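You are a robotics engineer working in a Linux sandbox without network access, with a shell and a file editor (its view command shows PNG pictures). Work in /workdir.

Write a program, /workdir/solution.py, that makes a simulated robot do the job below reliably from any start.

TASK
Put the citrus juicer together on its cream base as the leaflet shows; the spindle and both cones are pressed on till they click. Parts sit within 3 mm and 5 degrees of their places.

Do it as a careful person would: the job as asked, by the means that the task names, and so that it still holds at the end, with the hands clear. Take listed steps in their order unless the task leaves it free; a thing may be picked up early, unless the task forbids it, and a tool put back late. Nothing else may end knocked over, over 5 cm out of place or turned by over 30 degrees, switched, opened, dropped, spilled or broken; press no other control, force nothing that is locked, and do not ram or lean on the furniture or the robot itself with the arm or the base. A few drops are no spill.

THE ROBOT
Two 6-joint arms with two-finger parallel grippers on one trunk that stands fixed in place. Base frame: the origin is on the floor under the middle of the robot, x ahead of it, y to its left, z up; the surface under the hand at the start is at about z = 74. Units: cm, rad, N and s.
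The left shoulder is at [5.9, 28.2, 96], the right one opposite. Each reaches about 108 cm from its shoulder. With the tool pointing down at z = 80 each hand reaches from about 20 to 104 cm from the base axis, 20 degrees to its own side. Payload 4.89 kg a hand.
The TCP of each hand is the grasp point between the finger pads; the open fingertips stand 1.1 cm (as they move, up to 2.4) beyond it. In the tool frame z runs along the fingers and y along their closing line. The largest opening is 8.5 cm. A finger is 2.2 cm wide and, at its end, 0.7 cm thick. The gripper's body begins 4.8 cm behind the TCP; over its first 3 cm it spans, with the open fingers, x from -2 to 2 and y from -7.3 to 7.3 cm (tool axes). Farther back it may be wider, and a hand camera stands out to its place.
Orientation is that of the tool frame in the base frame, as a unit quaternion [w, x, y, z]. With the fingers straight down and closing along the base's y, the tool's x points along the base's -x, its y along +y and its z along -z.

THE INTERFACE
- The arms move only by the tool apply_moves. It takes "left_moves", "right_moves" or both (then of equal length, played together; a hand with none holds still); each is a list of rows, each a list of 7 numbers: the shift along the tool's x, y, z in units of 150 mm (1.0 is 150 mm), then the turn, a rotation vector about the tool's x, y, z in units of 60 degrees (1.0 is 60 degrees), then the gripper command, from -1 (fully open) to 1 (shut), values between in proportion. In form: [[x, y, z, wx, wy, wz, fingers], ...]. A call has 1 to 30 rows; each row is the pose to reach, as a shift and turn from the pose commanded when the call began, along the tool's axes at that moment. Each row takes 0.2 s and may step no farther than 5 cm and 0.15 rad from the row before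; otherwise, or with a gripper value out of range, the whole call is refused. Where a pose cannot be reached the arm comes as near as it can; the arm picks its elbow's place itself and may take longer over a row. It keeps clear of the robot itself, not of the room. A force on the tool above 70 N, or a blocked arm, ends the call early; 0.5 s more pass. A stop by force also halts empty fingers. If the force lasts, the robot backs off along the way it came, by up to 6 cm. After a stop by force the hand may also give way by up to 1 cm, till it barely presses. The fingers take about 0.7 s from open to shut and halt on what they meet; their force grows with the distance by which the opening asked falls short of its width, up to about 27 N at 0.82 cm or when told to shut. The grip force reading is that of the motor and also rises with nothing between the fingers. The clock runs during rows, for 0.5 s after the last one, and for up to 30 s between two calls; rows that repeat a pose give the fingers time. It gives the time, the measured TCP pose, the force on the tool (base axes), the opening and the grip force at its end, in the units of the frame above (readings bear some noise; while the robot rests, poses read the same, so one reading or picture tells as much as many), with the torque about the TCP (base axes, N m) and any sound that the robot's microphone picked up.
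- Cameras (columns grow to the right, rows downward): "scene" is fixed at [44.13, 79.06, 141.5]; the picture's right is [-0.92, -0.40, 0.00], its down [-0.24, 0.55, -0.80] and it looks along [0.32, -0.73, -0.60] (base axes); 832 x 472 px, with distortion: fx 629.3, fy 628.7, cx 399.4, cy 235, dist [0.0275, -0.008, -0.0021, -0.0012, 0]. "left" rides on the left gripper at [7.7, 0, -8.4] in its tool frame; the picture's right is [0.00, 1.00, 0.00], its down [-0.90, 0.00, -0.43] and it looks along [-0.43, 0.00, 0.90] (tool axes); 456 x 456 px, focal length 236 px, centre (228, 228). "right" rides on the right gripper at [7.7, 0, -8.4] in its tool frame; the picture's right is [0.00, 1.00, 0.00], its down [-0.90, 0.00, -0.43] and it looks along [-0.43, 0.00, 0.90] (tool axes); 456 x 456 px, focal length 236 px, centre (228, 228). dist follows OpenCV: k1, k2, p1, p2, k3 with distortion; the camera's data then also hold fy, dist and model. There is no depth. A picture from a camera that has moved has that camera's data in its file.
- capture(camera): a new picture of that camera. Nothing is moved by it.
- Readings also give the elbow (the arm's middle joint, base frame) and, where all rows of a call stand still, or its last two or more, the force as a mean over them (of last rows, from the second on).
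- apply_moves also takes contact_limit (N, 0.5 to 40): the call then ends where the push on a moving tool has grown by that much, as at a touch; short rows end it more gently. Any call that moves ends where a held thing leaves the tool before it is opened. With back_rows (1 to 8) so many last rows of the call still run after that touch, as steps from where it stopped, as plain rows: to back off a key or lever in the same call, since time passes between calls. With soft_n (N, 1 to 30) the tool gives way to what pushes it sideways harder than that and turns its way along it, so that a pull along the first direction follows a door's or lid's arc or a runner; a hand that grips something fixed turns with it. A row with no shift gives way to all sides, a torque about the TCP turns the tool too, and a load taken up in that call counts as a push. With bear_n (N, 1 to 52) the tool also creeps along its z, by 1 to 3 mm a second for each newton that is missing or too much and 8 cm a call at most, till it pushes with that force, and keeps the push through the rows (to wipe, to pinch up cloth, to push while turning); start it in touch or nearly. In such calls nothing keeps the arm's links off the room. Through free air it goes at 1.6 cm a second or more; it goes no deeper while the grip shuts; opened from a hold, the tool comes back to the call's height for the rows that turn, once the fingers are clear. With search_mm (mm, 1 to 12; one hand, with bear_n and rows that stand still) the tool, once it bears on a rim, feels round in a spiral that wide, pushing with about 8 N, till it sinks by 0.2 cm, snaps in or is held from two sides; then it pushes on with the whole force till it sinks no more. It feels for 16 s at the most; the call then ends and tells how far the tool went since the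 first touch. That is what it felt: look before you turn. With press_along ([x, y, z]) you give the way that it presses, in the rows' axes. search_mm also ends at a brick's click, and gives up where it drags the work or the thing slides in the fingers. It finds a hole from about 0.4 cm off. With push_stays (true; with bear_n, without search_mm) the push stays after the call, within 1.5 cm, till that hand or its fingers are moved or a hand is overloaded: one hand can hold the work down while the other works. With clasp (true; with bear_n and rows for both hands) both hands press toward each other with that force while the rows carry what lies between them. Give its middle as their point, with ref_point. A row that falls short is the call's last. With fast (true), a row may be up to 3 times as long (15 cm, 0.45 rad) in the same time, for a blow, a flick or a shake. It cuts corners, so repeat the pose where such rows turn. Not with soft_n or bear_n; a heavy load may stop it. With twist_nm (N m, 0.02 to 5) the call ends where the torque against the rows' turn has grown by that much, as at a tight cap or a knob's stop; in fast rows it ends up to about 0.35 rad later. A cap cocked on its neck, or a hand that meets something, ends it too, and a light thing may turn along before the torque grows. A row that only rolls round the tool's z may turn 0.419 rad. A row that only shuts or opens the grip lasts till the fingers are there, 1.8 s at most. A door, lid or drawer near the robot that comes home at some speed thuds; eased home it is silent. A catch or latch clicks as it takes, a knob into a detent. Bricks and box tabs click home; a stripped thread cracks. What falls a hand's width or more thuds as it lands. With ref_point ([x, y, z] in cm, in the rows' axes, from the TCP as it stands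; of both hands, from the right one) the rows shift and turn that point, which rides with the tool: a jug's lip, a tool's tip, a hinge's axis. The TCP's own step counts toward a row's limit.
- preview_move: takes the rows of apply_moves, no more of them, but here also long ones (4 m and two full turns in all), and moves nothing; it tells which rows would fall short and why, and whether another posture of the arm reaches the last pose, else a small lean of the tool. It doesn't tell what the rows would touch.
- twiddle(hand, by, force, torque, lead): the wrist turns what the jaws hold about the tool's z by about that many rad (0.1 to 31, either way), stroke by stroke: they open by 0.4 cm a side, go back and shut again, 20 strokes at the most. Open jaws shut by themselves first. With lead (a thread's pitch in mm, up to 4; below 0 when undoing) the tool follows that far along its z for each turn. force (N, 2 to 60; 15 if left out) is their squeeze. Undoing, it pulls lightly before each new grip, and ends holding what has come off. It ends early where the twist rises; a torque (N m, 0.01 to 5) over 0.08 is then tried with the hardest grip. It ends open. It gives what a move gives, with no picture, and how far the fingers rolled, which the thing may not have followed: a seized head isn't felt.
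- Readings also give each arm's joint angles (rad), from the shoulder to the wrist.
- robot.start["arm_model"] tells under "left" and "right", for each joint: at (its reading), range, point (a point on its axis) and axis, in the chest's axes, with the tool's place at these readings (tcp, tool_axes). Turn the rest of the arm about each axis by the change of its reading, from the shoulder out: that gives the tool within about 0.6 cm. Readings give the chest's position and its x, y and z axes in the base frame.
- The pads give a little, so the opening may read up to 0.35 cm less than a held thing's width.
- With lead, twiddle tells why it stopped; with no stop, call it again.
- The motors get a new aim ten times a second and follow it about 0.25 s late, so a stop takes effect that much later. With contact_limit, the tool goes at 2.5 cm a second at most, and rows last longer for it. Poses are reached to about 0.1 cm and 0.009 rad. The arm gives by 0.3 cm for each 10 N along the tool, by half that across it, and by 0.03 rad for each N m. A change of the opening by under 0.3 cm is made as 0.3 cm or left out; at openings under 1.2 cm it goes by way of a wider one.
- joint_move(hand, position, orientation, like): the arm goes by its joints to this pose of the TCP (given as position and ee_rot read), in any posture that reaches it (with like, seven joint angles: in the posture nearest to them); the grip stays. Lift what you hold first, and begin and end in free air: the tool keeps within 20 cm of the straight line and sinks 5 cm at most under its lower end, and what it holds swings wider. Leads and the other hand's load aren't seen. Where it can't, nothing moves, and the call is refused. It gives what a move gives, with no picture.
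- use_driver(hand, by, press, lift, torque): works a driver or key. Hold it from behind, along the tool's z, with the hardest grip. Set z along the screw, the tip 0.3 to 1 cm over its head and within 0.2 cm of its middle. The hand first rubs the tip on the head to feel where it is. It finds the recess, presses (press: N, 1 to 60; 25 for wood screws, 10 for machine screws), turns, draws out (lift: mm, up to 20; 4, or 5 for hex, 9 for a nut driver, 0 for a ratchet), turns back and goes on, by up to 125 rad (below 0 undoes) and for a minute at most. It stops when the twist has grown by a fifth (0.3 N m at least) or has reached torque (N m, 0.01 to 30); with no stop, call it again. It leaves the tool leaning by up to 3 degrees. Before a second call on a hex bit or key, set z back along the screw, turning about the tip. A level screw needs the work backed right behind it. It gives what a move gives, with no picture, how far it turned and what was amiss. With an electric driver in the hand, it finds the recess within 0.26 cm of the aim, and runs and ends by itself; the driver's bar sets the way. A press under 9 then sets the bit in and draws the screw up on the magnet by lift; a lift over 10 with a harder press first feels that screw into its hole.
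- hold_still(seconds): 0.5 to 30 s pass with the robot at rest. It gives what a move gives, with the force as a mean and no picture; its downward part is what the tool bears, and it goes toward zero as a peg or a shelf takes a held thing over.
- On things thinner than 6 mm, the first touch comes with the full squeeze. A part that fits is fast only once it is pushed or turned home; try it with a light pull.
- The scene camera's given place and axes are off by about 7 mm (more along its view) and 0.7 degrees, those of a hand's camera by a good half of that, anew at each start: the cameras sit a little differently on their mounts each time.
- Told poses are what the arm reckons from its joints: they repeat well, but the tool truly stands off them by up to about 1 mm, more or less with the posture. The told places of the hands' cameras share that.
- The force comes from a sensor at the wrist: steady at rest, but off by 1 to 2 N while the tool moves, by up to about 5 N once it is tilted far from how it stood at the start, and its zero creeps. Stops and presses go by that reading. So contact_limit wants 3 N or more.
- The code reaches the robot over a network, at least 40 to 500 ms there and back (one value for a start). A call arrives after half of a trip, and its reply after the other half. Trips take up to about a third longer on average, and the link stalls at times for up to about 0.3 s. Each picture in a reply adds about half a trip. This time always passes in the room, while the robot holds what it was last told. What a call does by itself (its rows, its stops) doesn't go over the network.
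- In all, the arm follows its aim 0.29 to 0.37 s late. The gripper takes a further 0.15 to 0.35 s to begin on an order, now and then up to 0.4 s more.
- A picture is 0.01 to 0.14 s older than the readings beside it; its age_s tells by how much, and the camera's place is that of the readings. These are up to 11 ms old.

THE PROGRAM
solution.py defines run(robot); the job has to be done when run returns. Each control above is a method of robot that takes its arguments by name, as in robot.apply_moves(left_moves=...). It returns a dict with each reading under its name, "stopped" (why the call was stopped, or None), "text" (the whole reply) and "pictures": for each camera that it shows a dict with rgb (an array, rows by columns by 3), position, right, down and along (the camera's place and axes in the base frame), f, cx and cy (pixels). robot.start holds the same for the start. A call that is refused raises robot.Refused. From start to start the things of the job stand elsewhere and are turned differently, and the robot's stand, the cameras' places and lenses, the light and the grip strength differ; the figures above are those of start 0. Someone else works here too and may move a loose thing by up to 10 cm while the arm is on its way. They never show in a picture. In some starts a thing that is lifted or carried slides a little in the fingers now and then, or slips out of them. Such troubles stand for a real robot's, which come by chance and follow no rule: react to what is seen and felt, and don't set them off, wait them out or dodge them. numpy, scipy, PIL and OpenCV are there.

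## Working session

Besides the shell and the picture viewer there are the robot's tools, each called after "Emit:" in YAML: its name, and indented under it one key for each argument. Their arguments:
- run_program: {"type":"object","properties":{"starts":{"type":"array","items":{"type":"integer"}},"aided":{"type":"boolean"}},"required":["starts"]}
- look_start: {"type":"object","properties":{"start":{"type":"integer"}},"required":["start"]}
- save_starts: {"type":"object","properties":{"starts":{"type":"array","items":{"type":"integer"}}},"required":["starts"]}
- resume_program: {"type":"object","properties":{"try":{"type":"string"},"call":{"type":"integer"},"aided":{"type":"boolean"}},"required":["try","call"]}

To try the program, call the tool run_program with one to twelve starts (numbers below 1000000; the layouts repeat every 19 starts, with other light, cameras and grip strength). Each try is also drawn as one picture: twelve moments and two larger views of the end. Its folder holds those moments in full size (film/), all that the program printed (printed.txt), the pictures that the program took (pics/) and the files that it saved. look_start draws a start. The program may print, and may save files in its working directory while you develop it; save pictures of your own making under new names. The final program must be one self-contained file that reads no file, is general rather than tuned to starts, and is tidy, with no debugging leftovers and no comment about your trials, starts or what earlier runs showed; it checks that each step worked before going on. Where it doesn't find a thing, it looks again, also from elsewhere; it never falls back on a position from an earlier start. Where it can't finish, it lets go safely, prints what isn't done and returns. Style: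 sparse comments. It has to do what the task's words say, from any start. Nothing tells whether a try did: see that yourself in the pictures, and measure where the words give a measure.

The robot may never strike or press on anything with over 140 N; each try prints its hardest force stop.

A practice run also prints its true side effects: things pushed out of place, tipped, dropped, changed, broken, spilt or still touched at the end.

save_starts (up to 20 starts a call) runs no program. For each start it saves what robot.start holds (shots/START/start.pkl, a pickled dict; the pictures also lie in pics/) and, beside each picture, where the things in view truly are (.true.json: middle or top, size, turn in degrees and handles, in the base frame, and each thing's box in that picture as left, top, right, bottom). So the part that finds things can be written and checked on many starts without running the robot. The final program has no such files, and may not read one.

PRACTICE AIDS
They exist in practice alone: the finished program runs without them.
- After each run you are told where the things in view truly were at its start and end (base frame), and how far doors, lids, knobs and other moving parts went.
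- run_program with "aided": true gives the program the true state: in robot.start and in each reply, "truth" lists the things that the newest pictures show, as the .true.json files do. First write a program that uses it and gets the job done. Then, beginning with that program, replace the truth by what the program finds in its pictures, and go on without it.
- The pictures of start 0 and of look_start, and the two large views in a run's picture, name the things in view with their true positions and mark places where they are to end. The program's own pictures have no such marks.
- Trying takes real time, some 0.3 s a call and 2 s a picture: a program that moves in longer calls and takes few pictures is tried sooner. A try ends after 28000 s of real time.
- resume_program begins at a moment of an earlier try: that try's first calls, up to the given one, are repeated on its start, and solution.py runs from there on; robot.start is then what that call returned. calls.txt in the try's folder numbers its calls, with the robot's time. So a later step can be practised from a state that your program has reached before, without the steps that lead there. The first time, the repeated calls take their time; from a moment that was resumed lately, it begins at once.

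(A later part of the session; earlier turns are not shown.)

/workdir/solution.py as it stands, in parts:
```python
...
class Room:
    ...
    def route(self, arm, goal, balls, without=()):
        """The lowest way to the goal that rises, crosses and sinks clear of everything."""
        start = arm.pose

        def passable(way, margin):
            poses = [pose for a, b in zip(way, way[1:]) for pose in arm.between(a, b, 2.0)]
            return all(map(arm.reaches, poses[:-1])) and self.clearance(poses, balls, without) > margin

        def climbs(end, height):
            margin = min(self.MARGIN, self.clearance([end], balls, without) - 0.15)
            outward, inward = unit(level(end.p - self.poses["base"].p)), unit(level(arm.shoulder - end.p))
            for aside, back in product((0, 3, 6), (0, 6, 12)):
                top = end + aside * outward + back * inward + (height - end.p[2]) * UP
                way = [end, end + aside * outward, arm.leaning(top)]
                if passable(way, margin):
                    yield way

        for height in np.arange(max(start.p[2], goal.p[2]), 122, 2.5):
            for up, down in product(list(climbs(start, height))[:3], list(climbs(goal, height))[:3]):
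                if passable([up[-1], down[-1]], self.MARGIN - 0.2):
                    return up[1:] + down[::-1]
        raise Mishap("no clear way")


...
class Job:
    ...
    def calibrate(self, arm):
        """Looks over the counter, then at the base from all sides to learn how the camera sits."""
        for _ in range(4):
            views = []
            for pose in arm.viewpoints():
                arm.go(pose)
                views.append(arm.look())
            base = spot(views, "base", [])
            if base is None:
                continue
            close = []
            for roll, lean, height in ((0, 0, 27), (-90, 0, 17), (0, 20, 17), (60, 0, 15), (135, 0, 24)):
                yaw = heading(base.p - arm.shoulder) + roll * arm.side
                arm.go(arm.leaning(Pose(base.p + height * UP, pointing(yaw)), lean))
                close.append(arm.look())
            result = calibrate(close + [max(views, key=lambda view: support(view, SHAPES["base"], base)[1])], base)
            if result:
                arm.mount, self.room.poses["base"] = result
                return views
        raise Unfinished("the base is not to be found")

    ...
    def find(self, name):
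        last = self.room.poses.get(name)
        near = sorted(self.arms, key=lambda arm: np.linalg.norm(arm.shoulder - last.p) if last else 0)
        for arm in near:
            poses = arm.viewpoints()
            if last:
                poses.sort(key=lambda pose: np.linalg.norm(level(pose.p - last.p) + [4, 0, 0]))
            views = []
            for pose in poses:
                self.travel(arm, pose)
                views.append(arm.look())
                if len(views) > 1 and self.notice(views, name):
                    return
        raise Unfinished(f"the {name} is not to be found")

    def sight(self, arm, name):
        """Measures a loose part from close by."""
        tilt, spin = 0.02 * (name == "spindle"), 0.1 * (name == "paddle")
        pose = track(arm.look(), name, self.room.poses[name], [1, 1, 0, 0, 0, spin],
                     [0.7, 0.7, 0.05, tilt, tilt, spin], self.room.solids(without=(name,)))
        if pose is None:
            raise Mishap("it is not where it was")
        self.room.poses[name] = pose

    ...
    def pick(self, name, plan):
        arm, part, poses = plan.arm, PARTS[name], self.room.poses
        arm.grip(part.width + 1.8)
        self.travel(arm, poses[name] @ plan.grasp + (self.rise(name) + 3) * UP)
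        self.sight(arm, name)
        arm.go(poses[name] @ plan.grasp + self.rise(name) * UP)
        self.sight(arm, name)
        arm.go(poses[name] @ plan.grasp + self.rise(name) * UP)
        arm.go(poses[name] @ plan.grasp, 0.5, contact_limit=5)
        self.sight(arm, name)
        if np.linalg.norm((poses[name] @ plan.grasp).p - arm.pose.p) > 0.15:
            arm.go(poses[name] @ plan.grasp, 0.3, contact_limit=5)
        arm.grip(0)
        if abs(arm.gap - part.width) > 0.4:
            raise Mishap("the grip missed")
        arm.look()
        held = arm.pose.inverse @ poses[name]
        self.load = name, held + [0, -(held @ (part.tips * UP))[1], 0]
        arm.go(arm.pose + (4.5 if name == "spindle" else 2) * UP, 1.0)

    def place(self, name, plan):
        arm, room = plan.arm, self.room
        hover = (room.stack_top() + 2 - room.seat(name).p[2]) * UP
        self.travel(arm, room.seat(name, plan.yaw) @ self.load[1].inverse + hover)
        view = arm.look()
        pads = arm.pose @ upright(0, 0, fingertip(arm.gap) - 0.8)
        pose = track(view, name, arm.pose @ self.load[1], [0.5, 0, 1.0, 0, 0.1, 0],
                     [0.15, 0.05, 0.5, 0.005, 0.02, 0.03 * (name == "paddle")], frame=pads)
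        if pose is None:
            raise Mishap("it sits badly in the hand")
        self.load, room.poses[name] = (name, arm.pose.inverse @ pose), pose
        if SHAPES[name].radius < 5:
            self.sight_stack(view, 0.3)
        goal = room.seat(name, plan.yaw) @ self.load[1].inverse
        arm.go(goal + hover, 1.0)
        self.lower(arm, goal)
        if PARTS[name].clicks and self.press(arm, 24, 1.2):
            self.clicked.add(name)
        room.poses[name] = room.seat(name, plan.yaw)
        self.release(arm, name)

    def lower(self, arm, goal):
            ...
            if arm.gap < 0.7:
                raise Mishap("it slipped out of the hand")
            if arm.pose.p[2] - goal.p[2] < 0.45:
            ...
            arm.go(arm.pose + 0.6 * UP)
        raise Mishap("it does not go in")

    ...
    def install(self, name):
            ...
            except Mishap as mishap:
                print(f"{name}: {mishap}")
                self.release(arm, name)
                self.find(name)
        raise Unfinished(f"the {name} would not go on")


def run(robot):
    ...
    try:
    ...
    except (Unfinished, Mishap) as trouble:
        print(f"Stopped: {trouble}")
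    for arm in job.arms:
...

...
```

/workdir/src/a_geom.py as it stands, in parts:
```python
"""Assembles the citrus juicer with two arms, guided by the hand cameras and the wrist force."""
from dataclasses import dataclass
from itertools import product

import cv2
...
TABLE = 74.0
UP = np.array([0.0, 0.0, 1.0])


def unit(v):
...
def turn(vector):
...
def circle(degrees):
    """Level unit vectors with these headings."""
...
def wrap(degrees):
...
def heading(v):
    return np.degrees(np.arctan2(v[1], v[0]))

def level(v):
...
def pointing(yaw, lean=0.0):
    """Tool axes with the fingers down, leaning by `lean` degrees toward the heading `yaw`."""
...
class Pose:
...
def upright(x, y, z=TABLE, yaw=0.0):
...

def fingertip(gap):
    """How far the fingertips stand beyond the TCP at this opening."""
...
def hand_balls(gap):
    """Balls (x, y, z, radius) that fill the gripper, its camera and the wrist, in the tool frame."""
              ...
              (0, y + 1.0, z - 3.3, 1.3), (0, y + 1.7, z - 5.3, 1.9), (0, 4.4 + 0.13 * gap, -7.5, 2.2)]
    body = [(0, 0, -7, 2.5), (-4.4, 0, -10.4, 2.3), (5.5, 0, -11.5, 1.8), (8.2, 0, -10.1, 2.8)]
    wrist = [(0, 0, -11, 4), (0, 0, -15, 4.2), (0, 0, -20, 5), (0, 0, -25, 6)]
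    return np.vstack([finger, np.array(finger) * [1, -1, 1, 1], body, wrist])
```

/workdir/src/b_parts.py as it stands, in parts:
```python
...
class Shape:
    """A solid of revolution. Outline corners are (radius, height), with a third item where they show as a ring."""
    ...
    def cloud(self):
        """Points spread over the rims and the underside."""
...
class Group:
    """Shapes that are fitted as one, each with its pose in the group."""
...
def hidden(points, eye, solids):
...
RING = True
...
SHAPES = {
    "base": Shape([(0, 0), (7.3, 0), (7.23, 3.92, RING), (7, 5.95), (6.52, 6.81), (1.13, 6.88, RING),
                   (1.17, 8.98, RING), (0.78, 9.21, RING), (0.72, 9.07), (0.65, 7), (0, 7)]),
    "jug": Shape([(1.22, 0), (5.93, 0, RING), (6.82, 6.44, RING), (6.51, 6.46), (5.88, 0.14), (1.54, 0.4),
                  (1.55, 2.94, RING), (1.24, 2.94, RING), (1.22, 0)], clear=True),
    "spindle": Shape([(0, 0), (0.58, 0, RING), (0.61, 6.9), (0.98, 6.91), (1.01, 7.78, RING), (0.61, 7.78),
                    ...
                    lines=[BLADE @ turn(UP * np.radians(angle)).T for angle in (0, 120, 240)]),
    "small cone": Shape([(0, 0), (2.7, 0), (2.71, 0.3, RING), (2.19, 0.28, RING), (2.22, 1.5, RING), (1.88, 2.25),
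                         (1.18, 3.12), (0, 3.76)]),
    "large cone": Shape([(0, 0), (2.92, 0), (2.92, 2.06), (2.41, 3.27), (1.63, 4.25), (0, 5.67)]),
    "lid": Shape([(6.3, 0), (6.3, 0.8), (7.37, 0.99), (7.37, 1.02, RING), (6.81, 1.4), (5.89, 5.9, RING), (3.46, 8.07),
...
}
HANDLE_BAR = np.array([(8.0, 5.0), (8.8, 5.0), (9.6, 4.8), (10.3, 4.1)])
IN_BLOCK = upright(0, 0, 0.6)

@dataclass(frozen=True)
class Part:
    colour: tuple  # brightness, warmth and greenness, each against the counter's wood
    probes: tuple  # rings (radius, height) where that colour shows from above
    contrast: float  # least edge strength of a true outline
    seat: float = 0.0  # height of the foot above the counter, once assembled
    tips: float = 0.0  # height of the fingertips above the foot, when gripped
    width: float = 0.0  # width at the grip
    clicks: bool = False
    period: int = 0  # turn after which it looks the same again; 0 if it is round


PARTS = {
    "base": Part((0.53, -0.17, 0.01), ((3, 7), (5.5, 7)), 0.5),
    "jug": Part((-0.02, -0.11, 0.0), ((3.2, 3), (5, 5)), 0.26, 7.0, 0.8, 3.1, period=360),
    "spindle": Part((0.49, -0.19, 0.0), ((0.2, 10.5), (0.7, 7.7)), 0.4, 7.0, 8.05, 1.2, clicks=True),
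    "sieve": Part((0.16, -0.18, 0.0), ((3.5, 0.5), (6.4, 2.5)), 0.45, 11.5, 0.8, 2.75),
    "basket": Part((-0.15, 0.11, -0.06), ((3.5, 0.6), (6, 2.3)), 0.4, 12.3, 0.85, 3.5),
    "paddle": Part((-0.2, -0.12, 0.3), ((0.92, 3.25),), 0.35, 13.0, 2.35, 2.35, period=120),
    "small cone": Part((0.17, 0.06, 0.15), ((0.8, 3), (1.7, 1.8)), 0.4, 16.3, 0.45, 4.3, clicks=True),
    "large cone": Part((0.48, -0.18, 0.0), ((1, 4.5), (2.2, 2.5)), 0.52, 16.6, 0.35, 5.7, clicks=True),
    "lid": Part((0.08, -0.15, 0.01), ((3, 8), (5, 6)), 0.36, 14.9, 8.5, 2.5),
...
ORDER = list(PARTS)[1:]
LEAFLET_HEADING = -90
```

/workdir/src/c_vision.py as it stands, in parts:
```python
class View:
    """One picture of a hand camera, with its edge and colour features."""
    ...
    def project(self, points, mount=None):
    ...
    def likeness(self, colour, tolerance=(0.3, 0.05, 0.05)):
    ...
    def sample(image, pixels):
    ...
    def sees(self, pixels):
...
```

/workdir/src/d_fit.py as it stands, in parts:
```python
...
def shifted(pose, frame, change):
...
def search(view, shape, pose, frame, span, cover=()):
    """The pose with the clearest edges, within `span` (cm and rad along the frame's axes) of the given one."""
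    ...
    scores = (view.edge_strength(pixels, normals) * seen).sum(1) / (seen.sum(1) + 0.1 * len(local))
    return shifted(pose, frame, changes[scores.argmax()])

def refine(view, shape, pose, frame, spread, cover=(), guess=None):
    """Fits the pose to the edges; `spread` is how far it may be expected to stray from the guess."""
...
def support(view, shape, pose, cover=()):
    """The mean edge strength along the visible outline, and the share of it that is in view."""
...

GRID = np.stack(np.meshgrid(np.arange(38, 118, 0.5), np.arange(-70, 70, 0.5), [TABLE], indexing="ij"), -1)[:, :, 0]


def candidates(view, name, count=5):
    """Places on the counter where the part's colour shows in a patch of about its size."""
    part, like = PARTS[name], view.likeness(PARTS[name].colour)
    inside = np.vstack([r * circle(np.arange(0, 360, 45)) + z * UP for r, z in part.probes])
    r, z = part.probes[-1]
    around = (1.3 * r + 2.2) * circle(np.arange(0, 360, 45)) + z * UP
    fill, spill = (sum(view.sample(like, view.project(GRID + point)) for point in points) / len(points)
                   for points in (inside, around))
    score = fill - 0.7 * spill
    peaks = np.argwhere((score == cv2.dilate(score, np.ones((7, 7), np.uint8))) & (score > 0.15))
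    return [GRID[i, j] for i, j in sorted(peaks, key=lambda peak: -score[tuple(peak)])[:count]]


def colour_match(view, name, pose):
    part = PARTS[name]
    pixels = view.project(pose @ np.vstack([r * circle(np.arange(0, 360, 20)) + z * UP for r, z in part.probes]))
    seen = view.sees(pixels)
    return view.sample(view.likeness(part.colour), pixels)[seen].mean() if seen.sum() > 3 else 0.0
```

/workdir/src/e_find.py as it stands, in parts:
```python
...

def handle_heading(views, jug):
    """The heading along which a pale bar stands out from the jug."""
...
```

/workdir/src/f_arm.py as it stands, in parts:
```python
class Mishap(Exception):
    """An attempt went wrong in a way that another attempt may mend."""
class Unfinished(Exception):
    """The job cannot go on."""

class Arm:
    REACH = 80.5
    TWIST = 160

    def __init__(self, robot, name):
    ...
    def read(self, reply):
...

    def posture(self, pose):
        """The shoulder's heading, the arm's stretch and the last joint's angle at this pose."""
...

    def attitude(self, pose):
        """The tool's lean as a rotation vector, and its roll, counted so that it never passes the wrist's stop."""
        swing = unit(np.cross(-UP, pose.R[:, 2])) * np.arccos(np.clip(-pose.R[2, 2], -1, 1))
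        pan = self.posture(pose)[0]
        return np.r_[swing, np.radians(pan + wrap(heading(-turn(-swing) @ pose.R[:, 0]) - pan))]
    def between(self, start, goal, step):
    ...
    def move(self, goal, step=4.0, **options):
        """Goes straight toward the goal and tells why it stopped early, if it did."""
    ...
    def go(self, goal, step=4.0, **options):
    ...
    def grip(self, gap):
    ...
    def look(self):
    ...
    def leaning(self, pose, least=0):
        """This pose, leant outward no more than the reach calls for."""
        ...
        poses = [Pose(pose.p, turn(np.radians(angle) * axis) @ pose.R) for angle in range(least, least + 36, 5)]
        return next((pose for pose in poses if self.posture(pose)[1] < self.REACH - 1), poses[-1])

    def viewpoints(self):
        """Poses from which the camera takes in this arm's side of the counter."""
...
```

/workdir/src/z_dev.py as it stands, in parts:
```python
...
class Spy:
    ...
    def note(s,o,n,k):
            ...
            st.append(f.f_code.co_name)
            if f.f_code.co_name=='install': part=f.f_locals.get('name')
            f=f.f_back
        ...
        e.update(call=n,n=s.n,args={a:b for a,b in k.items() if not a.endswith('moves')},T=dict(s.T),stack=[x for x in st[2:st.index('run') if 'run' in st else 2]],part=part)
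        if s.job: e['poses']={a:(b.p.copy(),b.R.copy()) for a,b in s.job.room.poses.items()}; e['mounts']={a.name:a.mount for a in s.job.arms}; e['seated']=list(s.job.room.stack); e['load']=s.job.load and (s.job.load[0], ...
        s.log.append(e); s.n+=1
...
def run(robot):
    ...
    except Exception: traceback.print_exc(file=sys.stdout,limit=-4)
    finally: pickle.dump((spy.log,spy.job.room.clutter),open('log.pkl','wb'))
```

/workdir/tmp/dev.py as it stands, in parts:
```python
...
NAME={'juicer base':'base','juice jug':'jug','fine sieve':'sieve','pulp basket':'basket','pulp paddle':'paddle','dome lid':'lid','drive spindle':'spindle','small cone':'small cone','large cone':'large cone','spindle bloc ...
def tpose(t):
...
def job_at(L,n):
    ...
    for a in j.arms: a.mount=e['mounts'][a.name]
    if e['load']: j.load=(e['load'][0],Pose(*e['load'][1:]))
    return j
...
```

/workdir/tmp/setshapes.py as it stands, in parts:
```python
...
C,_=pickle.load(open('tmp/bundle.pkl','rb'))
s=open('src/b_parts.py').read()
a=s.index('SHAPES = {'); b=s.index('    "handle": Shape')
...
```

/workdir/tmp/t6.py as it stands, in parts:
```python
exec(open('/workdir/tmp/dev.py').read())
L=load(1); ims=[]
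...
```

View /workdir/tmp/m.png

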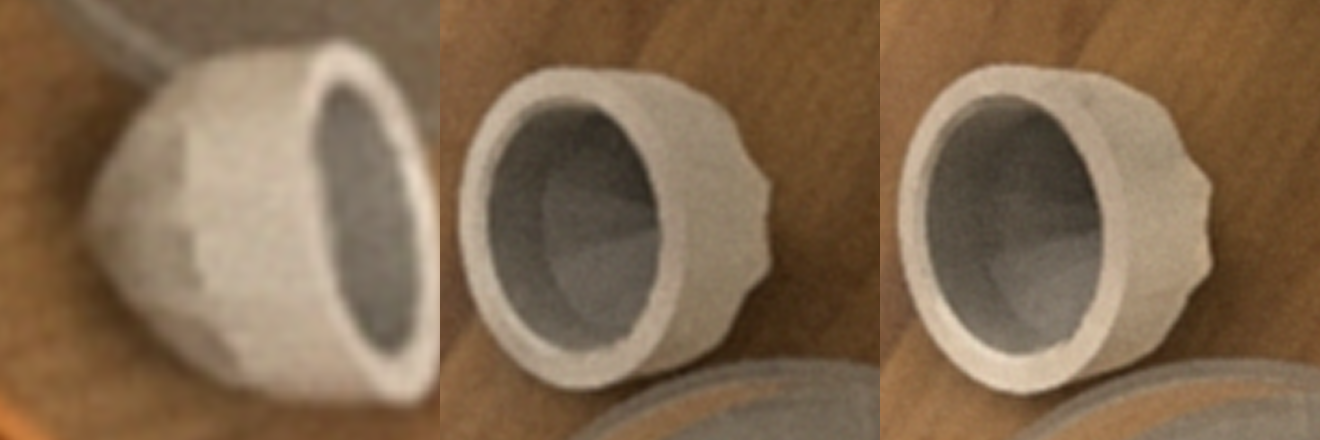

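```bash
cd /workdir; python3 - <<'E'
import re
s=open('src/b_parts.py').read()
def put(k,body):
    global s
    s=re.sub(r'    "%s": Shape\(\[.*?\]\),\n'%k,'    "%s": Shape([%s]),\n'%(k,body),s,count=1,flags=re.S)
put('large cone','(0, 3), (2.3, 1.4), (2.3, 0, RING), (2.92, 0), (2.92, 2.06), (2.41, 3.27), (1.63, 4.25),\n                         (0, 5.67)')
put('small cone','(0, 1.6), (0.7, 1.6), (0.75, 0, RING), (2.7, 0), (2.71, 0.3, RING), (2.19, 0.28, RING),\n                         (2.22, 1.5, RING), (1.88, 2.25), (1.18, 3.12), (0, 3.76)')
s=s.replace('''    period: int = 0  # turn after which it looks the same again; 0 if it is round
''','''    period: int = 0  # turn after which it looks the same again; 0 if it is round
    tumbles: tuple = ()  # tilts at which it can come to lie
''')
s=s.replace("1.2, clicks=True)","1.2, True, tumbles=(87,))").replace("4.3, clicks=True)","4.3, True,\n                       tumbles=(110, 135))").replace("5.7, clicks=True)","5.7, True,\n                       tumbles=(95, 130))")
open('src/b_parts.py','w').write(s)

s=open('src/a_geom.py').read()
s=s.replace("np.arctan2(v[1], v[0])","np.arctan2(v[..., 1], v[..., 0])")
s=s.replace('''def fingertip(''','''def tipped(place, tilt, azimuth):
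    """A pose whose z leans by `tilt` toward `azimuth`, with its y level."""
    return Pose(place, Rotation.from_euler("ZY", [azimuth, tilt], degrees=True).as_matrix())


def fingertip(''')
s=s.replace('''    body = [(0, 0, -7, 2.5), (-4.4, 0, -10.4, 2.3), (5.5, 0, -11.5, 1.8), (8.2, 0, -10.1, 2.8)]
    wrist = [(0, 0, -11, 4), (0, 0, -15, 4.2), (0, 0, -20, 5), (0, 0, -25, 6)]
    return np.vstack([finger, np.array(finger) * [1, -1, 1, 1], body, wrist])
''','''    body = [(0, 0, -7, 2.5), (-4.4, 0, -10.4, 2.3), (5.5, 0, -11.5, 1.8), (*HAND_CAMERA, 2.8)]
    wrist = [(0, 0, -11, 4), (0, 0, -15, 4.2), (0, 0, -20, 4.6), (0, 0, -25, 5)]
    return np.vstack([finger, np.array(finger) * [1, -1, 1, 1], body, wrist])
''').replace('''UP = np.array([0.0, 0.0, 1.0])
''','''UP = np.array([0.0, 0.0, 1.0])
HAND_CAMERA = np.array([8.2, 0.0, -10.1])
''')
open('src/a_geom.py','w').write(s)

s=open('src/d_fit.py').read()
s=s.replace('''    return shifted(pose, frame, changes[scores.argmax()])''','''    scores -= 0.03 * ((changes / np.maximum(span, 1e-9)) ** 2).max(1)
    return shifted(pose, frame, changes[scores.argmax()])''')
a=s.index("GRID = ")
open('src/d_fit.py','w').write(s[:a].rstrip()+'\n')

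s=open('src/e_find.py').read()
a=s.index('def handle_heading')
s='''

GRID = np.stack(np.meshgrid(np.arange(38, 118, 0.5), np.arange(-70, 70, 0.5), [TABLE], indexing="ij"), -1)[:, :, 0]


def resting(name, place, tilt, azimuth):
    """The pose of a part that lies on the counter with its middle over this place."""
    pose = tipped(np.zeros(3), tilt, azimuth)
    lowest = (pose @ SHAPES[name].cloud())[:, 2].min()
    return pose + level(place - pose @ (SHAPES[name].height / 2 * UP)) + (TABLE - lowest) * UP


def patches(view, like, inside, around, count=5):
    """Scores and places on the counter where a colour covers the inside points and not those around."""
    fill, spill = (sum(view.sample(like, view.project(GRID + point)) for point in points) / len(points)
                   for points in (inside, around))
    score = fill - 0.7 * spill
    peaks = np.argwhere((score == cv2.dilate(score, np.ones((7, 7), np.uint8))) & (score > 0.15))
    return sorted(((score[i, j], GRID[i, j]) for i, j in peaks), key=lambda patch: -patch[0])[:count]


def probes(name):
    return np.vstack([r * circle(np.arange(0, 360, 45)) + z * UP for r, z in PARTS[name].probes])


def round_patches(view, name):
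    r, z = PARTS[name].probes[-1]
    around = (1.3 * r + 2.2) * circle(np.arange(0, 360, 45)) + z * UP
    return [place for _, place in patches(view, view.likeness(PARTS[name].colour), probes(name), around)]


def standing_guesses(view, name, others):
    shape, foot = SHAPES[name], upright(0, 0, 0)
    span, spin = 1.0 + (shape.radius > 5), float(name == "paddle")
    if name == "spindle":
        shape, foot = Group([(SHAPES["block"], foot), (shape, IN_BLOCK)]), IN_BLOCK
    for place in round_patches(view, name):
        pose = upright(*place)
        pose = search(view, shape, pose, pose, [span, span, 0, 0, 0, spin * np.pi / 3], others)
        pose = refine(view, shape, pose, pose, [1, 1, 0, 0, 0, spin * 0.3], others)
        yield pose @ foot, *support(view, shape, pose, others)


def lying_guesses(view, name, others):
    shape = SHAPES[name]
    if name == "spindle":
        like, bars = view.likeness(PARTS[name].colour), []
        for azimuth in range(0, 180, 10):
            bar = np.linspace(-4.5, 4.5, 5)[:, None] * circle(azimuth) + UP
            around = np.vstack([bar + side * circle(azimuth + 90) for side in (-2, 2)])
            bars += [(score, place, azimuth) for score, place in patches(view, like, bar, around, 2)]
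        bars.sort(key=lambda bar: -bar[0])
        starts = [[(place, azimuth), (place, azimuth + 180)] for _, place, azimuth in bars[:6]]
    else:
        starts = [[(place, azimuth) for azimuth in range(0, 360, 30)] for place in round_patches(view, name)[:3]]
    for options in starts:
        poses = [resting(name, place, tilt, azimuth) for (place, azimuth), tilt in product(options, PARTS[name].tumbles)]
        poses = [search(view, shape, pose, middle(name, pose), [1.5, 1.5, 0, 0, 0, 0.2], others) for pose in poses]
        pose = max(poses, key=lambda pose: support(view, shape, pose, others)[0])
        pose = refine_lying(view, name, pose, others)
        yield pose, *support(view, shape, pose, others)


def middle(name, pose):
    return upright(*pose @ (SHAPES[name].height / 2 * UP), heading(pose.R[:, 2]))


def refine_lying(view, name, pose, cover):
    roll = 0.02 if name == "spindle" else 0.2
    pose = refine(view, SHAPES[name], pose, middle(name, pose), [1, 1, roll, 0, roll, 0.2], cover)
    return tipped(pose.p, pose.tilt, heading(pose.R[:, 2]))


def colour_match(view, name, pose):
    pixels = view.project(pose @ probes(name))
    seen = view.sees(pixels)
    return view.sample(view.likeness(PARTS[name].colour), pixels)[seen].mean() if seen.sum() > 3 else 0.0


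def spot(views, name, others, lying=False):
    """The likeliest pose of a part on the counter, clear of the other solids, or None."""
    best, found = 0, None
    for view in views:
        guesses = list(standing_guesses(view, name, others))
        if lying and PARTS[name].tumbles:
            guesses += lying_guesses(view, name, others)
        for pose, strength, share in guesses:
            colour = colour_match(view, name, pose)
            score = strength * share * min(colour, 0.5)
            if strength > PARTS[name].contrast and share > 0.55 and colour > 0.2 and score > best:
                if not overlaps(name, pose, others):
                    best, found = score, pose
    return found


def overlaps(name, pose, others):
    points = pose @ SHAPES[name].cloud()
    return any(shape.distance(place.inverse @ points).min() < -1 for shape, place in others)


def track(view, name, guess, span, spread, cover=(), frame=None):
    """The part's pose near the guess, or None if the picture doesn't bear it out."""
    shape, frame = SHAPES[name], guess if frame is None else frame
    pose = refine(view, shape, search(view, shape, guess, frame, span, cover), frame, spread, cover, guess)
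    return pose if support(view, shape, pose, cover)[0] > 0.8 * PARTS[name].contrast else None


'''+s[a:]
open('src/e_find.py','w').write(s)

s=open('src/f_arm.py').read()
a=s.index('    def posture'); b=s.index('    def attitude')
s=s[:a]+'''    def posture(self, poses):
        """How the arm stands at each of these poses."""
        p, axes = np.array([pose.p for pose in poses]), np.array([pose.R for pose in poses])
        x, z = axes[..., 0], axes[..., 2]
        hand = p - 24.2 * z
        away = np.maximum(np.linalg.norm(level(hand - self.shoulder), axis=1), 14)
        pan = heading(hand - self.shoulder) + self.side * np.degrees(np.arcsin(13.55 / away))
        across = circle(pan + 90)
        link = unit(np.cross(z, across))
        inner, outer = hand - 10 * link, hand - 10 * link + 13.55 * self.side * across
        stretch, back = np.linalg.norm(self.shoulder - outer, axis=1), unit(self.shoulder - outer)
        bend = np.arccos(np.clip((stretch ** 2 - 270) / (78.4 * stretch), -1, 1))[:, None]
        forearm = np.cos(bend) * back + np.sin(bend) * np.cross(across, back)
        balls = np.stack([hand - 5 * link, inner - 2 * link, (inner + outer) / 2, outer + self.side * across,
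                          outer + 7 * forearm, outer + 14 * forearm, outer + 22 * forearm], 1)
        twist = np.degrees(np.arctan2((np.cross(link, x) * z).sum(1), -(link * x).sum(1)))
        camera = np.linalg.norm(balls[:, 2:] - (p + axes @ HAND_CAMERA)[:, None], axis=2).min(1)
        possible = (stretch > 25) & (stretch < self.REACH) & (np.abs(twist) < self.TWIST) & (camera > 10.5)
        return Posture(pan, stretch, twist, balls, possible)

'''+s[b:]
s=s.replace('''class Arm:
    REACH = 80.5
    TWIST = 160
''','''@dataclass
class Posture:
    pan: np.ndarray  # heading of the arm's plane
    stretch: np.ndarray  # from the shoulder to the wrist
    twist: np.ndarray  # angle of the last joint
    balls: np.ndarray  # centres of balls that fill wrist and forearm
    possible: np.ndarray


class Arm:
    REACH = 81.0
    TWIST = 165
    GIRTHS = np.array([4.6, 4.6, 6.1, 6.1, 5.5, 5.5, 5.5])
''')
s=s.replace("pan = self.posture(pose)[0]","pan = self.posture([pose]).pan[0]")
s=s.replace('''        return next((pose for pose in poses if self.posture(pose)[1] < self.REACH - 1), poses[-1])''','''        return poses[np.argmin(np.maximum(self.posture(poses).stretch, self.REACH - 1.5))]''')
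open('src/f_arm.py','w').write(s)
E
cat > src/g_room.py <<'E'


class Room:
    """Where things stand, and ways for an arm that keep clear of them."""

    MARGIN = 1.5

    def __init__(self):
        self.poses = {}
        self.stack = ["base"]
        self.clutter = np.full(GRID.shape[:2], 50, np.float32)
        self.counter = np.ones(GRID.shape[:2], bool)

    def solids(self, without=()):
        solids = [(SHAPES[name], pose) for name, pose in self.poses.items() if name not in without]
        if "jug" in self.poses and ("jug" not in without or "jug" in self.stack):
            solids += [(SHAPES["handle"], self.poses["jug"] @ place) for place in HANDLE_PLACES]
        return solids

    def stack_shape(self):
        base = self.poses["base"]
        return Group([(SHAPES[name], base.inverse @ self.poses[name]) for name in self.stack])

    def move_stack(self, base):
        shift = base.p - self.poses["base"].p
        for name in self.stack:
            self.poses[name] += shift

    def seat(self, name, yaw=LEAFLET_HEADING):
        x, y, z = self.poses["base"].p
        return upright(x, y, z + PARTS[name].seat, yaw)

    def on_stack(self, pose):
        return np.linalg.norm(level(pose.p - self.poses["base"].p)) < 6 and pose.p[2] > TABLE + 5

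    def headroom(self, target):
        """How far above its target a part is carried in or out."""
        if self.on_stack(target):
            return max(self.poses[name].p[2] + SHAPES[name].height for name in self.stack) + 2 - target.p[2]
        return 4.5 if 0.3 < target.p[2] - TABLE < 1 and target.tilt < 20 else 2.0

    def before(self, name):
        """The room as it will be when this part's turn comes."""
        room = copy(self)
        room.stack = ["base"] + ORDER[:ORDER.index(name)]
        room.poses = {**self.poses, **{part: self.seat(part) for part in room.stack}}
        return room

    def map_counter(self, views):
        """Marks the bare wood, and what never shows as wood: the leaflet and whatever else stands about."""
        cells = GRID.reshape(-1, 3)
        drums = [(Shape([(0, 0), (shape.radius + 1, 0), (shape.radius + 1, shape.height + 1), (0, shape.height + 1)]),
                  pose) for shape, pose in self.solids()]
        seen, wood = np.zeros((2,) + GRID.shape[:2], bool)
        for view in views:
            pixels = view.project(GRID)
            seen |= view.sees(pixels) & ~hidden(cells, view.camera().p, drums).reshape(seen.shape)
            wood |= view.sample(view.likeness((0, 0, 0), (0.8, 0.045, 0.02)), pixels) > 0.4
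        other = cv2.morphologyEx((seen & ~wood).astype(np.uint8), cv2.MORPH_OPEN, np.ones((9, 9), np.uint8))
        self.counter = cv2.distanceTransform(1 - other, cv2.DIST_L2, 5) > 20
        other[GRID[..., 0] < 65] = 0
        self.clutter = np.minimum(0.5 * cv2.distanceTransform(1 - other, cv2.DIST_L2, 5), 50)

    def free_place(self, name):
        """An open place on the counter, within easy reach and near the part."""
        places = GRID[self.counter & (np.abs(GRID[..., 0] - 64) < 12) & (np.abs(GRID[..., 1]) < 40)]
        if not len(places):
            raise Unfinished("there is no free place on the counter")
        free = np.min([shape.distance(pose.inverse @ (places + UP)) for shape, pose in self.solids((name,))], 0)
        far = np.linalg.norm(places - self.poses[name].p, axis=1)
        return places[np.argmax(np.minimum(free, SHAPES[name].radius + 9) - 0.05 * far)]

    def clearance(self, arm, poses, balls, without=()):
        """For each pose, how far the arm and these balls on its tool stay from everything; -inf if it can't be."""
        posture = arm.posture(poses)
        points = np.hstack([np.array([pose @ balls[:, :3] for pose in poses]), posture.balls])
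        radii = np.r_[balls[:, 3], arm.GIRTHS]
        cells = np.clip((points - GRID[0, 0])[..., 1::-1] * 2, 0, np.array(GRID.shape[1::-1]) - 1)
        distance = np.maximum(View.sample(self.clutter, cells), points[..., 2] - TABLE - 28)
        for shape, pose in self.solids(without):
            distance = np.minimum(distance, shape.distance(pose.inverse @ points))
        above = (points[..., 2] - radii > TABLE + np.where(radii < 1.5, -0.3, 0.7)).all(1)
        return np.where(posture.possible & above, (distance - radii).min(1), -np.inf)

    def route(self, arm, goal, balls, without=()):
        """The lowest way to the goal that rises, crosses and sinks clear of everything."""
        start = arm.pose

        def passable(way, margin):
            poses = [pose for a, b in zip(way, way[1:]) for pose in arm.between(a, b, 2.0)]
            return self.clearance(arm, poses, balls, without).min() > margin

        def climbs(end, height):
            margin = min(self.MARGIN, self.clearance(arm, [end], balls, without)[0] - 0.2)
            outward, inward = unit(level(end.p - self.poses["base"].p)), unit(level(arm.shoulder - end.p))
            for aside, back in product((0, 3, 6), (0, 6, 12)):
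                top = end + aside * outward + back * inward + (height - end.p[2]) * UP
                way = [end, end + aside * outward, arm.leaning(top)]
                if passable(way, margin):
                    yield way

        for height in np.arange(max(start.p[2], goal.p[2]), 125, 2.5):
            for up, down in product(islice(climbs(start, height), 3), islice(climbs(goal, height), 3)):
                if passable([up[-1], down[-1]], self.MARGIN - 0.2):
                    return up[1:] + down[::-1]
        raise Mishap("there is no clear way")


@dataclass
class Plan:
    cost: float
    arm: Arm
    grasp: Pose  # the tool in the part's frame
    target: Pose  # where the part is to go


def grasp_pose(part, yaw, lean):
    axes, angle = pointing(yaw, lean), np.radians(lean)
    bite = 0.8 if abs(lean) <= 35 or part.width > 2 else 0.35
    height = part.tips + 1.1 * abs(np.sin(angle)) + bite * max(np.cos(angle), 0)
    return Pose(height * UP - (fingertip(part.width) - bite) * axes[:, 2], axes)


def rise(name, pose, tool):
    """How far the hand has to rise for its fingertips to be clear of the part."""
    tips = tool @ hand_balls(PARTS[name].width)[:2, :3]
    return (pose @ SHAPES[name].cloud())[:, 2].max() - tips[:, 2].min() + 2


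def plan_move(room, arms, name, target):
    """The easiest arm, grasp and heading for taking the part to the target, or None."""
    part, pose = PARTS[name], room.poses[name]
    balls, spins = hand_balls(part.width + OPENING), np.arange(0, 360, 10)

    def effort(arm, tools, place, height):
        without = (name, *room.stack) if room.on_stack(place) else (name,)
        poses = [tool + share * height * UP for share in (0, 0.5, 1) for tool in tools]
        free = room.clearance(arm, poses, balls, without).reshape(3, -1).min(0)
        posture = arm.posture(poses[-len(tools):])
        cost = 12 * np.maximum(2.5 - free, 0) + 3 * np.maximum(posture.stretch - 77, 0) + np.abs(posture.twist) / 25
        return np.where(free > 0.3, cost + [(180 - tool.tilt) / 2 for tool in tools], np.inf)

    steepest = 45 if pose.tilt < 45 else 65 if name == "spindle" else 150
    grasps = [grasp_pose(part, yaw, lean) for yaw in spins for lean in range(-steepest, steepest + 1, 5)]
    grasps = [grasp for grasp in grasps if abs((pose @ grasp).R[2, 1]) < np.sin(np.radians(pose.tilt)) % 1 * 0.1 + 0.1
              and (pose @ grasp).tilt > 114 and (target @ grasp).tilt > 114]
    if not grasps:
        return None
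    tools = [pose @ grasp for grasp in grasps]
    height = rise(name, pose, max(tools, key=lambda tool: tool.tilt)) + 3
    takes = [(cost, arm, grasp) for arm in arms for cost, grasp in zip(effort(arm, tools, pose, height), grasps)]
    targets = [Pose(target.p, turn(np.radians(spin) * UP) @ target.R) for spin in spins]
    askew = 25 * (spins % part.period != 0) if part.period and room.on_stack(target) else 0
    best = Plan(np.inf, None, None, None)
    for cost, arm, grasp in sorted(takes, key=lambda take: take[0]):
        if cost >= best.cost:
            break
        costs = cost + askew + effort(arm, [place @ grasp for place in targets], target, room.headroom(target))
        if costs.min() < best.cost:
            best = Plan(costs.min(), arm, grasp, targets[costs.argmin()])
    return best if best.arm else None
E
python3 - <<'E'
s=open('/workdir/src/g_room.py').read()
s=s.replace("abs((pose @ grasp).R[2, 1]) < np.sin(np.radians(pose.tilt)) % 1 * 0.1 + 0.1\n","abs((pose @ grasp).R[2, 1]) < 0.15\n")
open('/workdir/src/g_room.py','w').write(s)
s=open('/workdir/src/a_geom.py').read()
s=s.replace("from dataclasses import dataclass\nfrom itertools import product\n","from copy import copy\nfrom dataclasses import dataclass\nfrom itertools import islice, product\n")
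s=s.replace("HAND_CAMERA = np","OPENING = 1.8  # how much wider than a part the fingers stand before they take it\nHAND_CAMERA = np")
open('/workdir/src/a_geom.py','w').write(s)
s=open('/workdir/src/b_parts.py').read()
s=s.replace("HANDLE_BAR = ","HANDLE_PLACES = [upright(r, 0, 0) for r in (7.8, 9.9)]\nHANDLE_BAR = ")
open('/workdir/src/b_parts.py','w').write(s)
E
cat > /workdir/src/h_job.py <<'E'


FEELERS = np.vstack([np.zeros(3), 0.11 * circle(np.arange(0, 360, 60)), 0.24 * circle(np.arange(15, 360, 30))])


@dataclass
class Load:
    name: str
    arm: Arm
    held: Pose  # the part in the tool's frame
    origin: Pose  # where it was taken from


class Job:
    def __init__(self, robot):
        self.arms = [Arm(robot, "left"), Arm(robot, "right")]
        self.room = Room()
        self.load = None
        self.clicked = set()

    # Moving about

    def travel(self, arm, goal):
        for other in self.arms:
            if other is not arm and np.linalg.norm(other.pose.p - other.rest.p) > 2:
                self.follow(other, other.rest)
        self.follow(arm, goal)

    def follow(self, arm, goal):
        balls, without, step = hand_balls(arm.gap), (), 4.0
        if self.load and self.load.arm is arm:
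            name = self.load.name
            points = SHAPES[name].cloud()
            if name == "jug":
                points = np.vstack([points] + [place @ SHAPES["handle"].cloud() for place in HANDLE_PLACES])
            balls = np.vstack([balls, np.pad(self.load.held @ points, ((0, 0), (0, 1)))])
            without, step = (name,), 2.5
        for pose in self.room.route(arm, goal, balls, without):
            if len(arm.between(arm.pose, pose, 0.3)) > 1:
                arm.go(pose, step)

    # Finding things

    def survey(self):
        self.arms[1].go(self.arms[1].rest)
        views = []
        for arm in self.arms:
            views += self.calibrate(arm)
            arm.go(arm.pose + (104 - arm.pose.p[2]) * UP + 8 * unit(level(arm.shoulder - arm.pose.p)))
            arm.go(arm.rest)
        for name in sorted(ORDER, key=lambda name: -PARTS[name].contrast):
            self.notice(views, name)
        for name in ORDER:
            if name not in self.room.poses:
                self.find(name)
        self.room.map_counter(views)

    def calibrate(self, arm):
        """Looks over the counter, then at the base from all sides to learn how the camera sits."""
        for _ in range(4):
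            views = []
            for pose in arm.viewpoints():
                arm.go(pose)
                views.append(arm.look())
            base = spot(views, "base", [])
            if base is None:
                continue
            close = [max(views, key=lambda view: support(view, SHAPES["base"], base)[1])]
            for roll, lean, height in ((0, 0, 27), (-100, 0, 17), (0, 20, 17), (60, 0, 15), (135, 0, 24)):
                yaw = heading(base.p - arm.shoulder) + roll * arm.side
                arm.go(arm.leaning(Pose(base.p + height * UP, pointing(yaw)), lean))
                close.append(arm.look())
            result = calibrate(close, base)
            if result:
                arm.mount, self.room.poses["base"] = result
                for view in views:
                    view.mount = arm.mount
                return views
        raise Unfinished("the base is not to be found")

    def notice(self, views, name, lying=False):
        """Enters the part's pose if these views show it on the counter."""
        room = self.room
        pose = spot(views, name, room.solids((name, "block") if name == "spindle" else (name,)), lying)
        if pose is None:
            return False
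        if name == "jug":
            pose = upright(*pose.p, handle_heading(views, pose))
        if name == "spindle" and pose.tilt < 45:
            room.poses["block"] = pose @ IN_BLOCK.inverse
        room.poses[name] = pose
        return True

    def find(self, name):
        last = self.room.poses.pop(name, self.room.poses["base"])
        for arm in sorted(self.arms, key=lambda arm: np.linalg.norm(arm.shoulder - last.p)):
            views = []
            for pose in sorted(arm.viewpoints(), key=lambda pose: np.linalg.norm(pose.p + [4, 0, 0] - last.p)):
                self.travel(arm, pose)
                views.append(arm.look())
                if len(views) > 1 and self.notice(views[-2:], name, lying=True):
                    return
        raise Unfinished(f"the {name} is not to be found")

    def sight(self, arm, name):
        """Measures a loose part from close by."""
        view, guess, cover = arm.look(), self.room.poses[name], self.room.solids((name,))
        if guess.tilt > 45:
            guess = search(view, SHAPES[name], guess, middle(name, guess), [1, 1, 0, 0, 0, 0.2], cover)
            guess = refine_lying(view, name, guess, cover)
            pose = guess if support(view, SHAPES[name], guess, cover)[0] > 0.8 * PARTS[name].contrast else None
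        else:
            tilt, spin = 0.02 * (name == "spindle"), 0.1 * (name == "paddle")
            pose = track(view, name, guess, [1, 1, 0, 0, 0, spin], [0.7, 0.7, 0.05, tilt, tilt, spin], cover)
        if pose is None:
            raise Mishap("it is not where it was")
        self.room.poses[name] = pose

    def sight_stack(self, view, spread):
        room = self.room
        shape, base, cover = room.stack_shape(), room.poses["base"], room.solids(room.stack)
        pose = search(view, shape, base, base, [spread, spread, 0, 0, 0, 0], cover)
        pose = refine(view, shape, pose, base, [spread, spread, 0, 0, 0, 0], cover, base)
        room.move_stack(pose)

    # Handling

    def pick(self, name, plan):
        arm, part, poses = plan.arm, PARTS[name], self.room.poses
        arm.grip(part.width + OPENING)
        clear = rise(name, poses[name], poses[name] @ plan.grasp) * UP
        self.travel(arm, poses[name] @ plan.grasp + clear + 3 * UP)
        self.sight(arm, name)
        arm.go(poses[name] @ plan.grasp + clear)
        self.sight(arm, name)
        arm.go(poses[name] @ plan.grasp + clear)
        arm.go(poses[name] @ plan.grasp, 0.5, contact_limit=5)
        self.sight(arm, name)
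        if np.linalg.norm((poses[name] @ plan.grasp).p - arm.pose.p) > 0.15:
            arm.go(poses[name] @ plan.grasp, 0.3, contact_limit=5)
        arm.grip(0)
        if not -0.4 < arm.gap - part.width < (0.4 if poses[name].tilt < 45 else 1.4):
            raise Mishap("the grip missed")
        held = arm.pose.inverse @ poses[name]
        self.load = Load(name, arm, held + [0, -(held @ (part.tips * UP))[1], 0], poses[name])
        arm.go(arm.pose + self.room.headroom(poses[name]) * UP, 1.0)

    def bring(self, target):
        """Carries the load over the target and measures how it sits in the hand."""
        load, room = self.load, self.room
        self.travel(load.arm, target @ load.held.inverse + room.headroom(target) * UP)
        view, tool = load.arm.look(), load.arm.pose
        pads = tool @ upright(0, 0, fingertip(load.arm.gap) - 0.8)
        pose = track(view, load.name, tool @ load.held, [0.5, 0, 1.0, 0, 0.1, 0],
                     [0.15, 0.05, 0.5, 0.005, 0.02, 0.03 * (load.name == "paddle")], frame=pads)
        if pose is None:
            raise Mishap("it sits badly in the hand")
        load.held, room.poses[load.name] = tool.inverse @ pose, pose
        return view

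    def lower(self, target):
        """Feels the load down to the target, trying round about where it catches."""
        arm, goal = self.load.arm, target @ self.load.held.inverse
        arm.go(goal + (arm.pose.p[2] - goal.p[2]) * UP, 1.0)
        idle = arm.force
        for offset in FEELERS:
            arm.go(goal + offset + (arm.pose.p[2] - goal.p[2]) * UP)
            arm.move(goal + offset - 0.6 * UP, 0.25, contact_limit=4)
            if arm.gap < 0.7:
                raise Mishap("it slipped out of the hand")
            if arm.pose.p[2] - goal.p[2] < 0.45:
                return
            push = level(arm.force - idle)
            if np.linalg.norm(push) > 1.5:
                goal += 0.08 * unit(push)
            arm.go(arm.pose + 0.6 * UP)
        raise Mishap("it does not go in")

    @staticmethod
    def press(arm, force, depth):
        """Pushes down little by little till something clicks, then eases off."""
        clicks, start, idle = arm.clicks, arm.pose, arm.force
        while arm.clicks == clicks and (arm.force - idle)[2] < force and start.p[2] - arm.pose.p[2] < depth:
            if arm.move(arm.pose - 0.15 * UP):
                break
        arm.move(arm.pose + 0.03 * max((arm.force - idle)[2], 0) * UP)
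        return arm.clicks > clicks

    def release(self, target):
        load, self.load = self.load, None
        self.room.poses[load.name] = target
        load.arm.grip(load.arm.gap + 1.5)
        load.arm.go(load.arm.pose + (rise(load.name, target, load.arm.pose) + 1) * UP, 1.5)

    def put_on(self, name):
        """Takes the part from where it is to its seat."""
        room = self.room
        plan = plan_move(room, self.arms, name, room.seat(name))
        if plan is None:
            return self.put_aside(name)
        arm, yaw = plan.arm, heading(plan.target.R[:, 0])
        over = max(room.headroom(plan.target) + 2 - PARTS[name].tips, 3) * UP
        self.travel(arm, plan.target @ plan.grasp + over)
        self.sight_stack(arm.look(), 1.0)
        self.pick(name, plan)
        view = self.bring(room.seat(name, yaw))
        if SHAPES[name].radius < 5:
            self.sight_stack(view, 0.3)
        self.lower(room.seat(name, yaw))
        if PARTS[name].clicks and self.press(arm, 24, 1.0):
            self.clicked.add(name)
        self.release(room.seat(name, yaw))
        self.inspect(arm, name)

    def put_aside(self, name):
        """Moves a part that is hard to take to an open place, standing it up if it lies."""
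        room = self.room
        place, lying = room.free_place(name), room.poses[name].tilt
        tilts = [0] if lying < 45 else [lying] if name == "spindle" else [20, 35, lying]
        plans = (plan_move(room, self.arms, name, resting(name, place, tilt, 0)) for tilt in tilts)
        plan = next(filter(None, plans), None)
        if plan is None:
            raise Unfinished(f"the {name} cannot be taken from where it is")
        self.pick(name, plan)
        self.bring(plan.target)
        self.lower(plan.target)
        self.release(plan.target)
        if plan.target.tilt > 5:
            self.find(name)

    def push_home(self, name):
        """Presses on the top of a seated part with the closed fingertips."""
        seat = self.room.seat(name)
        arm = min(self.arms, key=lambda arm: np.linalg.norm(arm.shoulder - seat.p))
        top = seat.p + SHAPES[name].height * UP
        axes = arm.leaning(Pose(top + 7 * UP, pointing(heading(top - arm.shoulder)))).R
        touch = Pose(top - fingertip(0) * axes[:, 2], axes)
        self.travel(arm, touch + 3.5 * UP)
        self.sight_stack(arm.look(), 0.5)
        arm.grip(0.1)
        touch += self.room.seat(name).p - seat.p
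        arm.go(touch + 1.5 * UP)
        arm.move(touch - 0.6 * UP, 0.2, contact_limit=4)
        if self.press(arm, 40, 1.0):
            self.clicked.add(name)
        arm.go(touch + 3.5 * UP)
        arm.grip(6)
        self.inspect(arm, name)

    def inspect(self, arm, name):
        room = self.room
        guess, spin = room.poses[name], 0.1 * (name == "paddle")
        pose = track(arm.look(), name, guess, [0.2, 0.2, 0.5, 0, 0, spin], [0.1, 0.1, 0.4, 0.03, 0.03, spin],
                     room.solids((name,)))
        if pose is None:
            raise Mishap("it is not in its place")
        room.poses[name] = pose

    def seated(self, name):
        pose = self.room.poses[name]
        return np.abs(pose.p - self.room.seat(name).p).max() < 0.35 and pose.tilt < 4

    def recover(self, name):
        """Gets the hands free and finds the part again."""
        if self.load and self.load.arm.gap > 0.7:
            origin = self.load.origin
            self.follow(self.load.arm, origin @ self.load.held.inverse + self.room.headroom(origin) * UP)
            self.lower(origin)
            self.release(origin)
        self.load = None
        for arm in self.arms:
            if np.linalg.norm(arm.pose.p - arm.rest.p) > 2:
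                arm.grip(PARTS[name].width + OPENING)
                arm.move(arm.leaning(arm.pose + 5 * UP), 1.5)
        self.find(name)

    def install(self, name):
        room = self.room
        for _ in range(10):
            try:
                if not self.seated(name):
                    self.put_on(name)
                elif PARTS[name].clicks and name not in self.clicked:
                    self.push_home(name)
                else:
                    pose = room.poses[name]
                    room.poses[name] = upright(*pose.p[:2], room.seat(name).p[2], heading(pose.R[:, 0]))
                    room.stack.append(name)
                    return
            except Mishap as mishap:
                print(f"{name}: {mishap}")
                self.recover(name)
        raise Unfinished(f"the {name} would not go on")

    def fetch_awkward(self):
        """Brings forward the parts that the growing stack would bar the way to."""
        room = self.room
        for name in ("small cone", "large cone"):
            for _ in range(6):
                plan = plan_move(room.before(name), self.arms, name, room.seat(name))
                if plan and plan.cost < 30:
                    break
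                try:
                    self.put_aside(name)
                except Mishap as mishap:
                    print(f"{name}: {mishap}")
                    self.recover(name)


def run(robot):
    job = Job(robot)
    try:
        job.survey()
        job.fetch_awkward()
        for name in ORDER:
            job.install(name)
    except (Unfinished, Mishap) as trouble:
        print(f"Stopped: {trouble}")
    for arm in job.arms:
        job.follow(arm, arm.rest)
E
cd /workdir; sed -i "s/e\['load'\]=s.job.load and (s.job.load\[0\],s.job.load\[1\].p,s.job.load\[1\].R)/l=s.job.load; e['load']=l and (l.name,l.held.p,l.held.R,l.arm.name,l.origin.p,l.origin.R)/; s/if f.f_code.co_name=='install'/if f.f_code.co_name in('install','fetch_awkward')/; s/spy.job.room.clutter)/spy.job.room.clutter,spy.job.room.counter)/" src/z_dev.py
python3 - <<'E'
s=open('/workdir/tmp/dev.py').read()
s=s.replace("j.load=(e['load'][0],Pose(*e['load'][1:]))","l=e['load']; j.load=Load(l[0],j.arms[l[3]=='right'],Pose(*l[1:3]),Pose(*l[4:]))")
open('/workdir/tmp/dev.py','w').write(s)
E
cat > tmp/plans.py <<'E'
exec(open('/workdir/tmp/dev.py').read())
import json,time
for s in range(19):
    T={}
    for f in glob.glob(f'shots/{s}/pics/*.true.json'):
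        for t in json.load(open(f))['things']: T[NAME[t['name']]]=tpose(t)
    class R: start=pickle.load(open(f'shots/{s}/start.pkl','rb'))
    J=Job(R); J.room.poses=T; o=[]; t0=time.time()
    for nm in ORDER:
        room=J.room.before(nm); p=plan_move(room,J.arms,nm,room.seat(nm))
        o.append(f"{nm[:3]}:{p.cost:.0f}{p.arm.name[0]}{180-p.grasp.tilt:.0f}"+(f"/{wrap(heading(p.target.R[:,0])+90)%PARTS[nm].period:.0f}" if PARTS[nm].period else '') if p else nm[:3]+':NONE')
        if nm.endswith('cone') and (not p or p.cost>30):
            pl=J.room.free_place(nm); q=plan_move(J.room,J.arms,nm,upright(*pl)); o[-1]+=f"[{pl[:2]} {q and round(q.cost)}]"
    print(s,*o,f'{time.time()-t0:.0f}s')
E
python3 tmp/plans.py
```

```text
0 jug:1l0/0 spi:0l0 sie:0l0 bas:8r5 pad:4r0/0 sma:0l0 lar:36l5[[60. -6.] 20] lid:12r10 3s
1 jug:6l0/0 spi:0l0 sie:0l0 bas:0l0 pad:11r10/0 sma:0l0 lar:25l10 lid:20r15 3s
2 jug:5l0/0 spi:0r0 sie:0l0 bas:0r0 pad:1r0/0 sma:7l5 lar:21l20 lid:7r5 2s
3 jug:3l0/0 spi:0l0 sie:0l0 bas:5l0 pad:18r15/0 sma:50r40[[63.5  2.5] 45] lar:10l10 lid:25r25 4s
4 jug:5l0/0 spi:0r0 sie:0l0 bas:0r0 pad:1r0/0 sma:1r0 lar:15r10 lid:10r10 2s
5 jug:1l0/0 spi:0l0 sie:0l0 bas:6r0 pad:2r0/0 sma:0l0 lar:13r10 lid:6r5 2s
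6 jug:11l5/0 spi:0r0 sie:0l0 bas:0r0 pad:1r0/0 sma:6r5 lar:25l20 lid:0r0 2s
7 jug:6l0/0 spi:0l0 sie:0l0 bas:0r0 pad:1r0/0 sma:0l0 lar:12r10 lid:10r10 2s
8 jug:25l5/0 spi:5l5 sie:5l0 bas:0r0 pad:3r0/0 sma:27r15 lar:0r0 lid:13r10 3s
9 jug:11l0/0 spi:0l0 sie:0l0 bas:11l10 pad:8l5/0 sma:26r25 lar:41l35[[64.5 -1.5] 36] lid:24r20 4s
10 jug:3l0/0 spi:0l0 sie:0r0 bas:4r0 pad:16r15/0 sma:15l10 lar:0l0 lid:2r0 2s
11 jug:7l0/0 spi:0l0 sie:0l0 bas:0r0 pad:3r0/0 sma:32l20[[56.5  9.5] 32] lar:20r20 lid:10r10 3s
12 jug:7l0/0 spi:0l0 sie:0r0 bas:12r0 pad:1r0/0 sma:5r5 lar:0l0 lid:0r0 2s
13 jug:5l0/0 spi:0l0 sie:0l0 bas:0r0 pad:2r0/0 sma:16r15 lar:10l10 lid:12r10 2s
14 jug:7l0/0 spi:0l0 sie:0l0 bas:0l0 pad:2r0/0 sma:22l15 lar:4r0 lid:6r5 2s
15 jug:6l0/0 spi:0l0 sie:0r0 bas:1r0 pad:2r0/0 sma:4r0 lar:0r0 lid:0r0 2s
16 jug:12l5/0 spi:0l0 sie:0l0 bas:5r0 pad:6r5/0 sma:48l10[[60.5 -4. ] 25] lar:4l0 lid:21r20 3s
17 jug:6l0/0 spi:1l0 sie:0l0 bas:11r5 pad:10r10/0 sma:0l0 lar:0l0 lid:27r25 3s
18 jug:2l0/0 spi:0l0 sie:0l0 bas:0l0 pad:2l0/0 sma:15l10 lar:0l0 lid:0r0 2s
```

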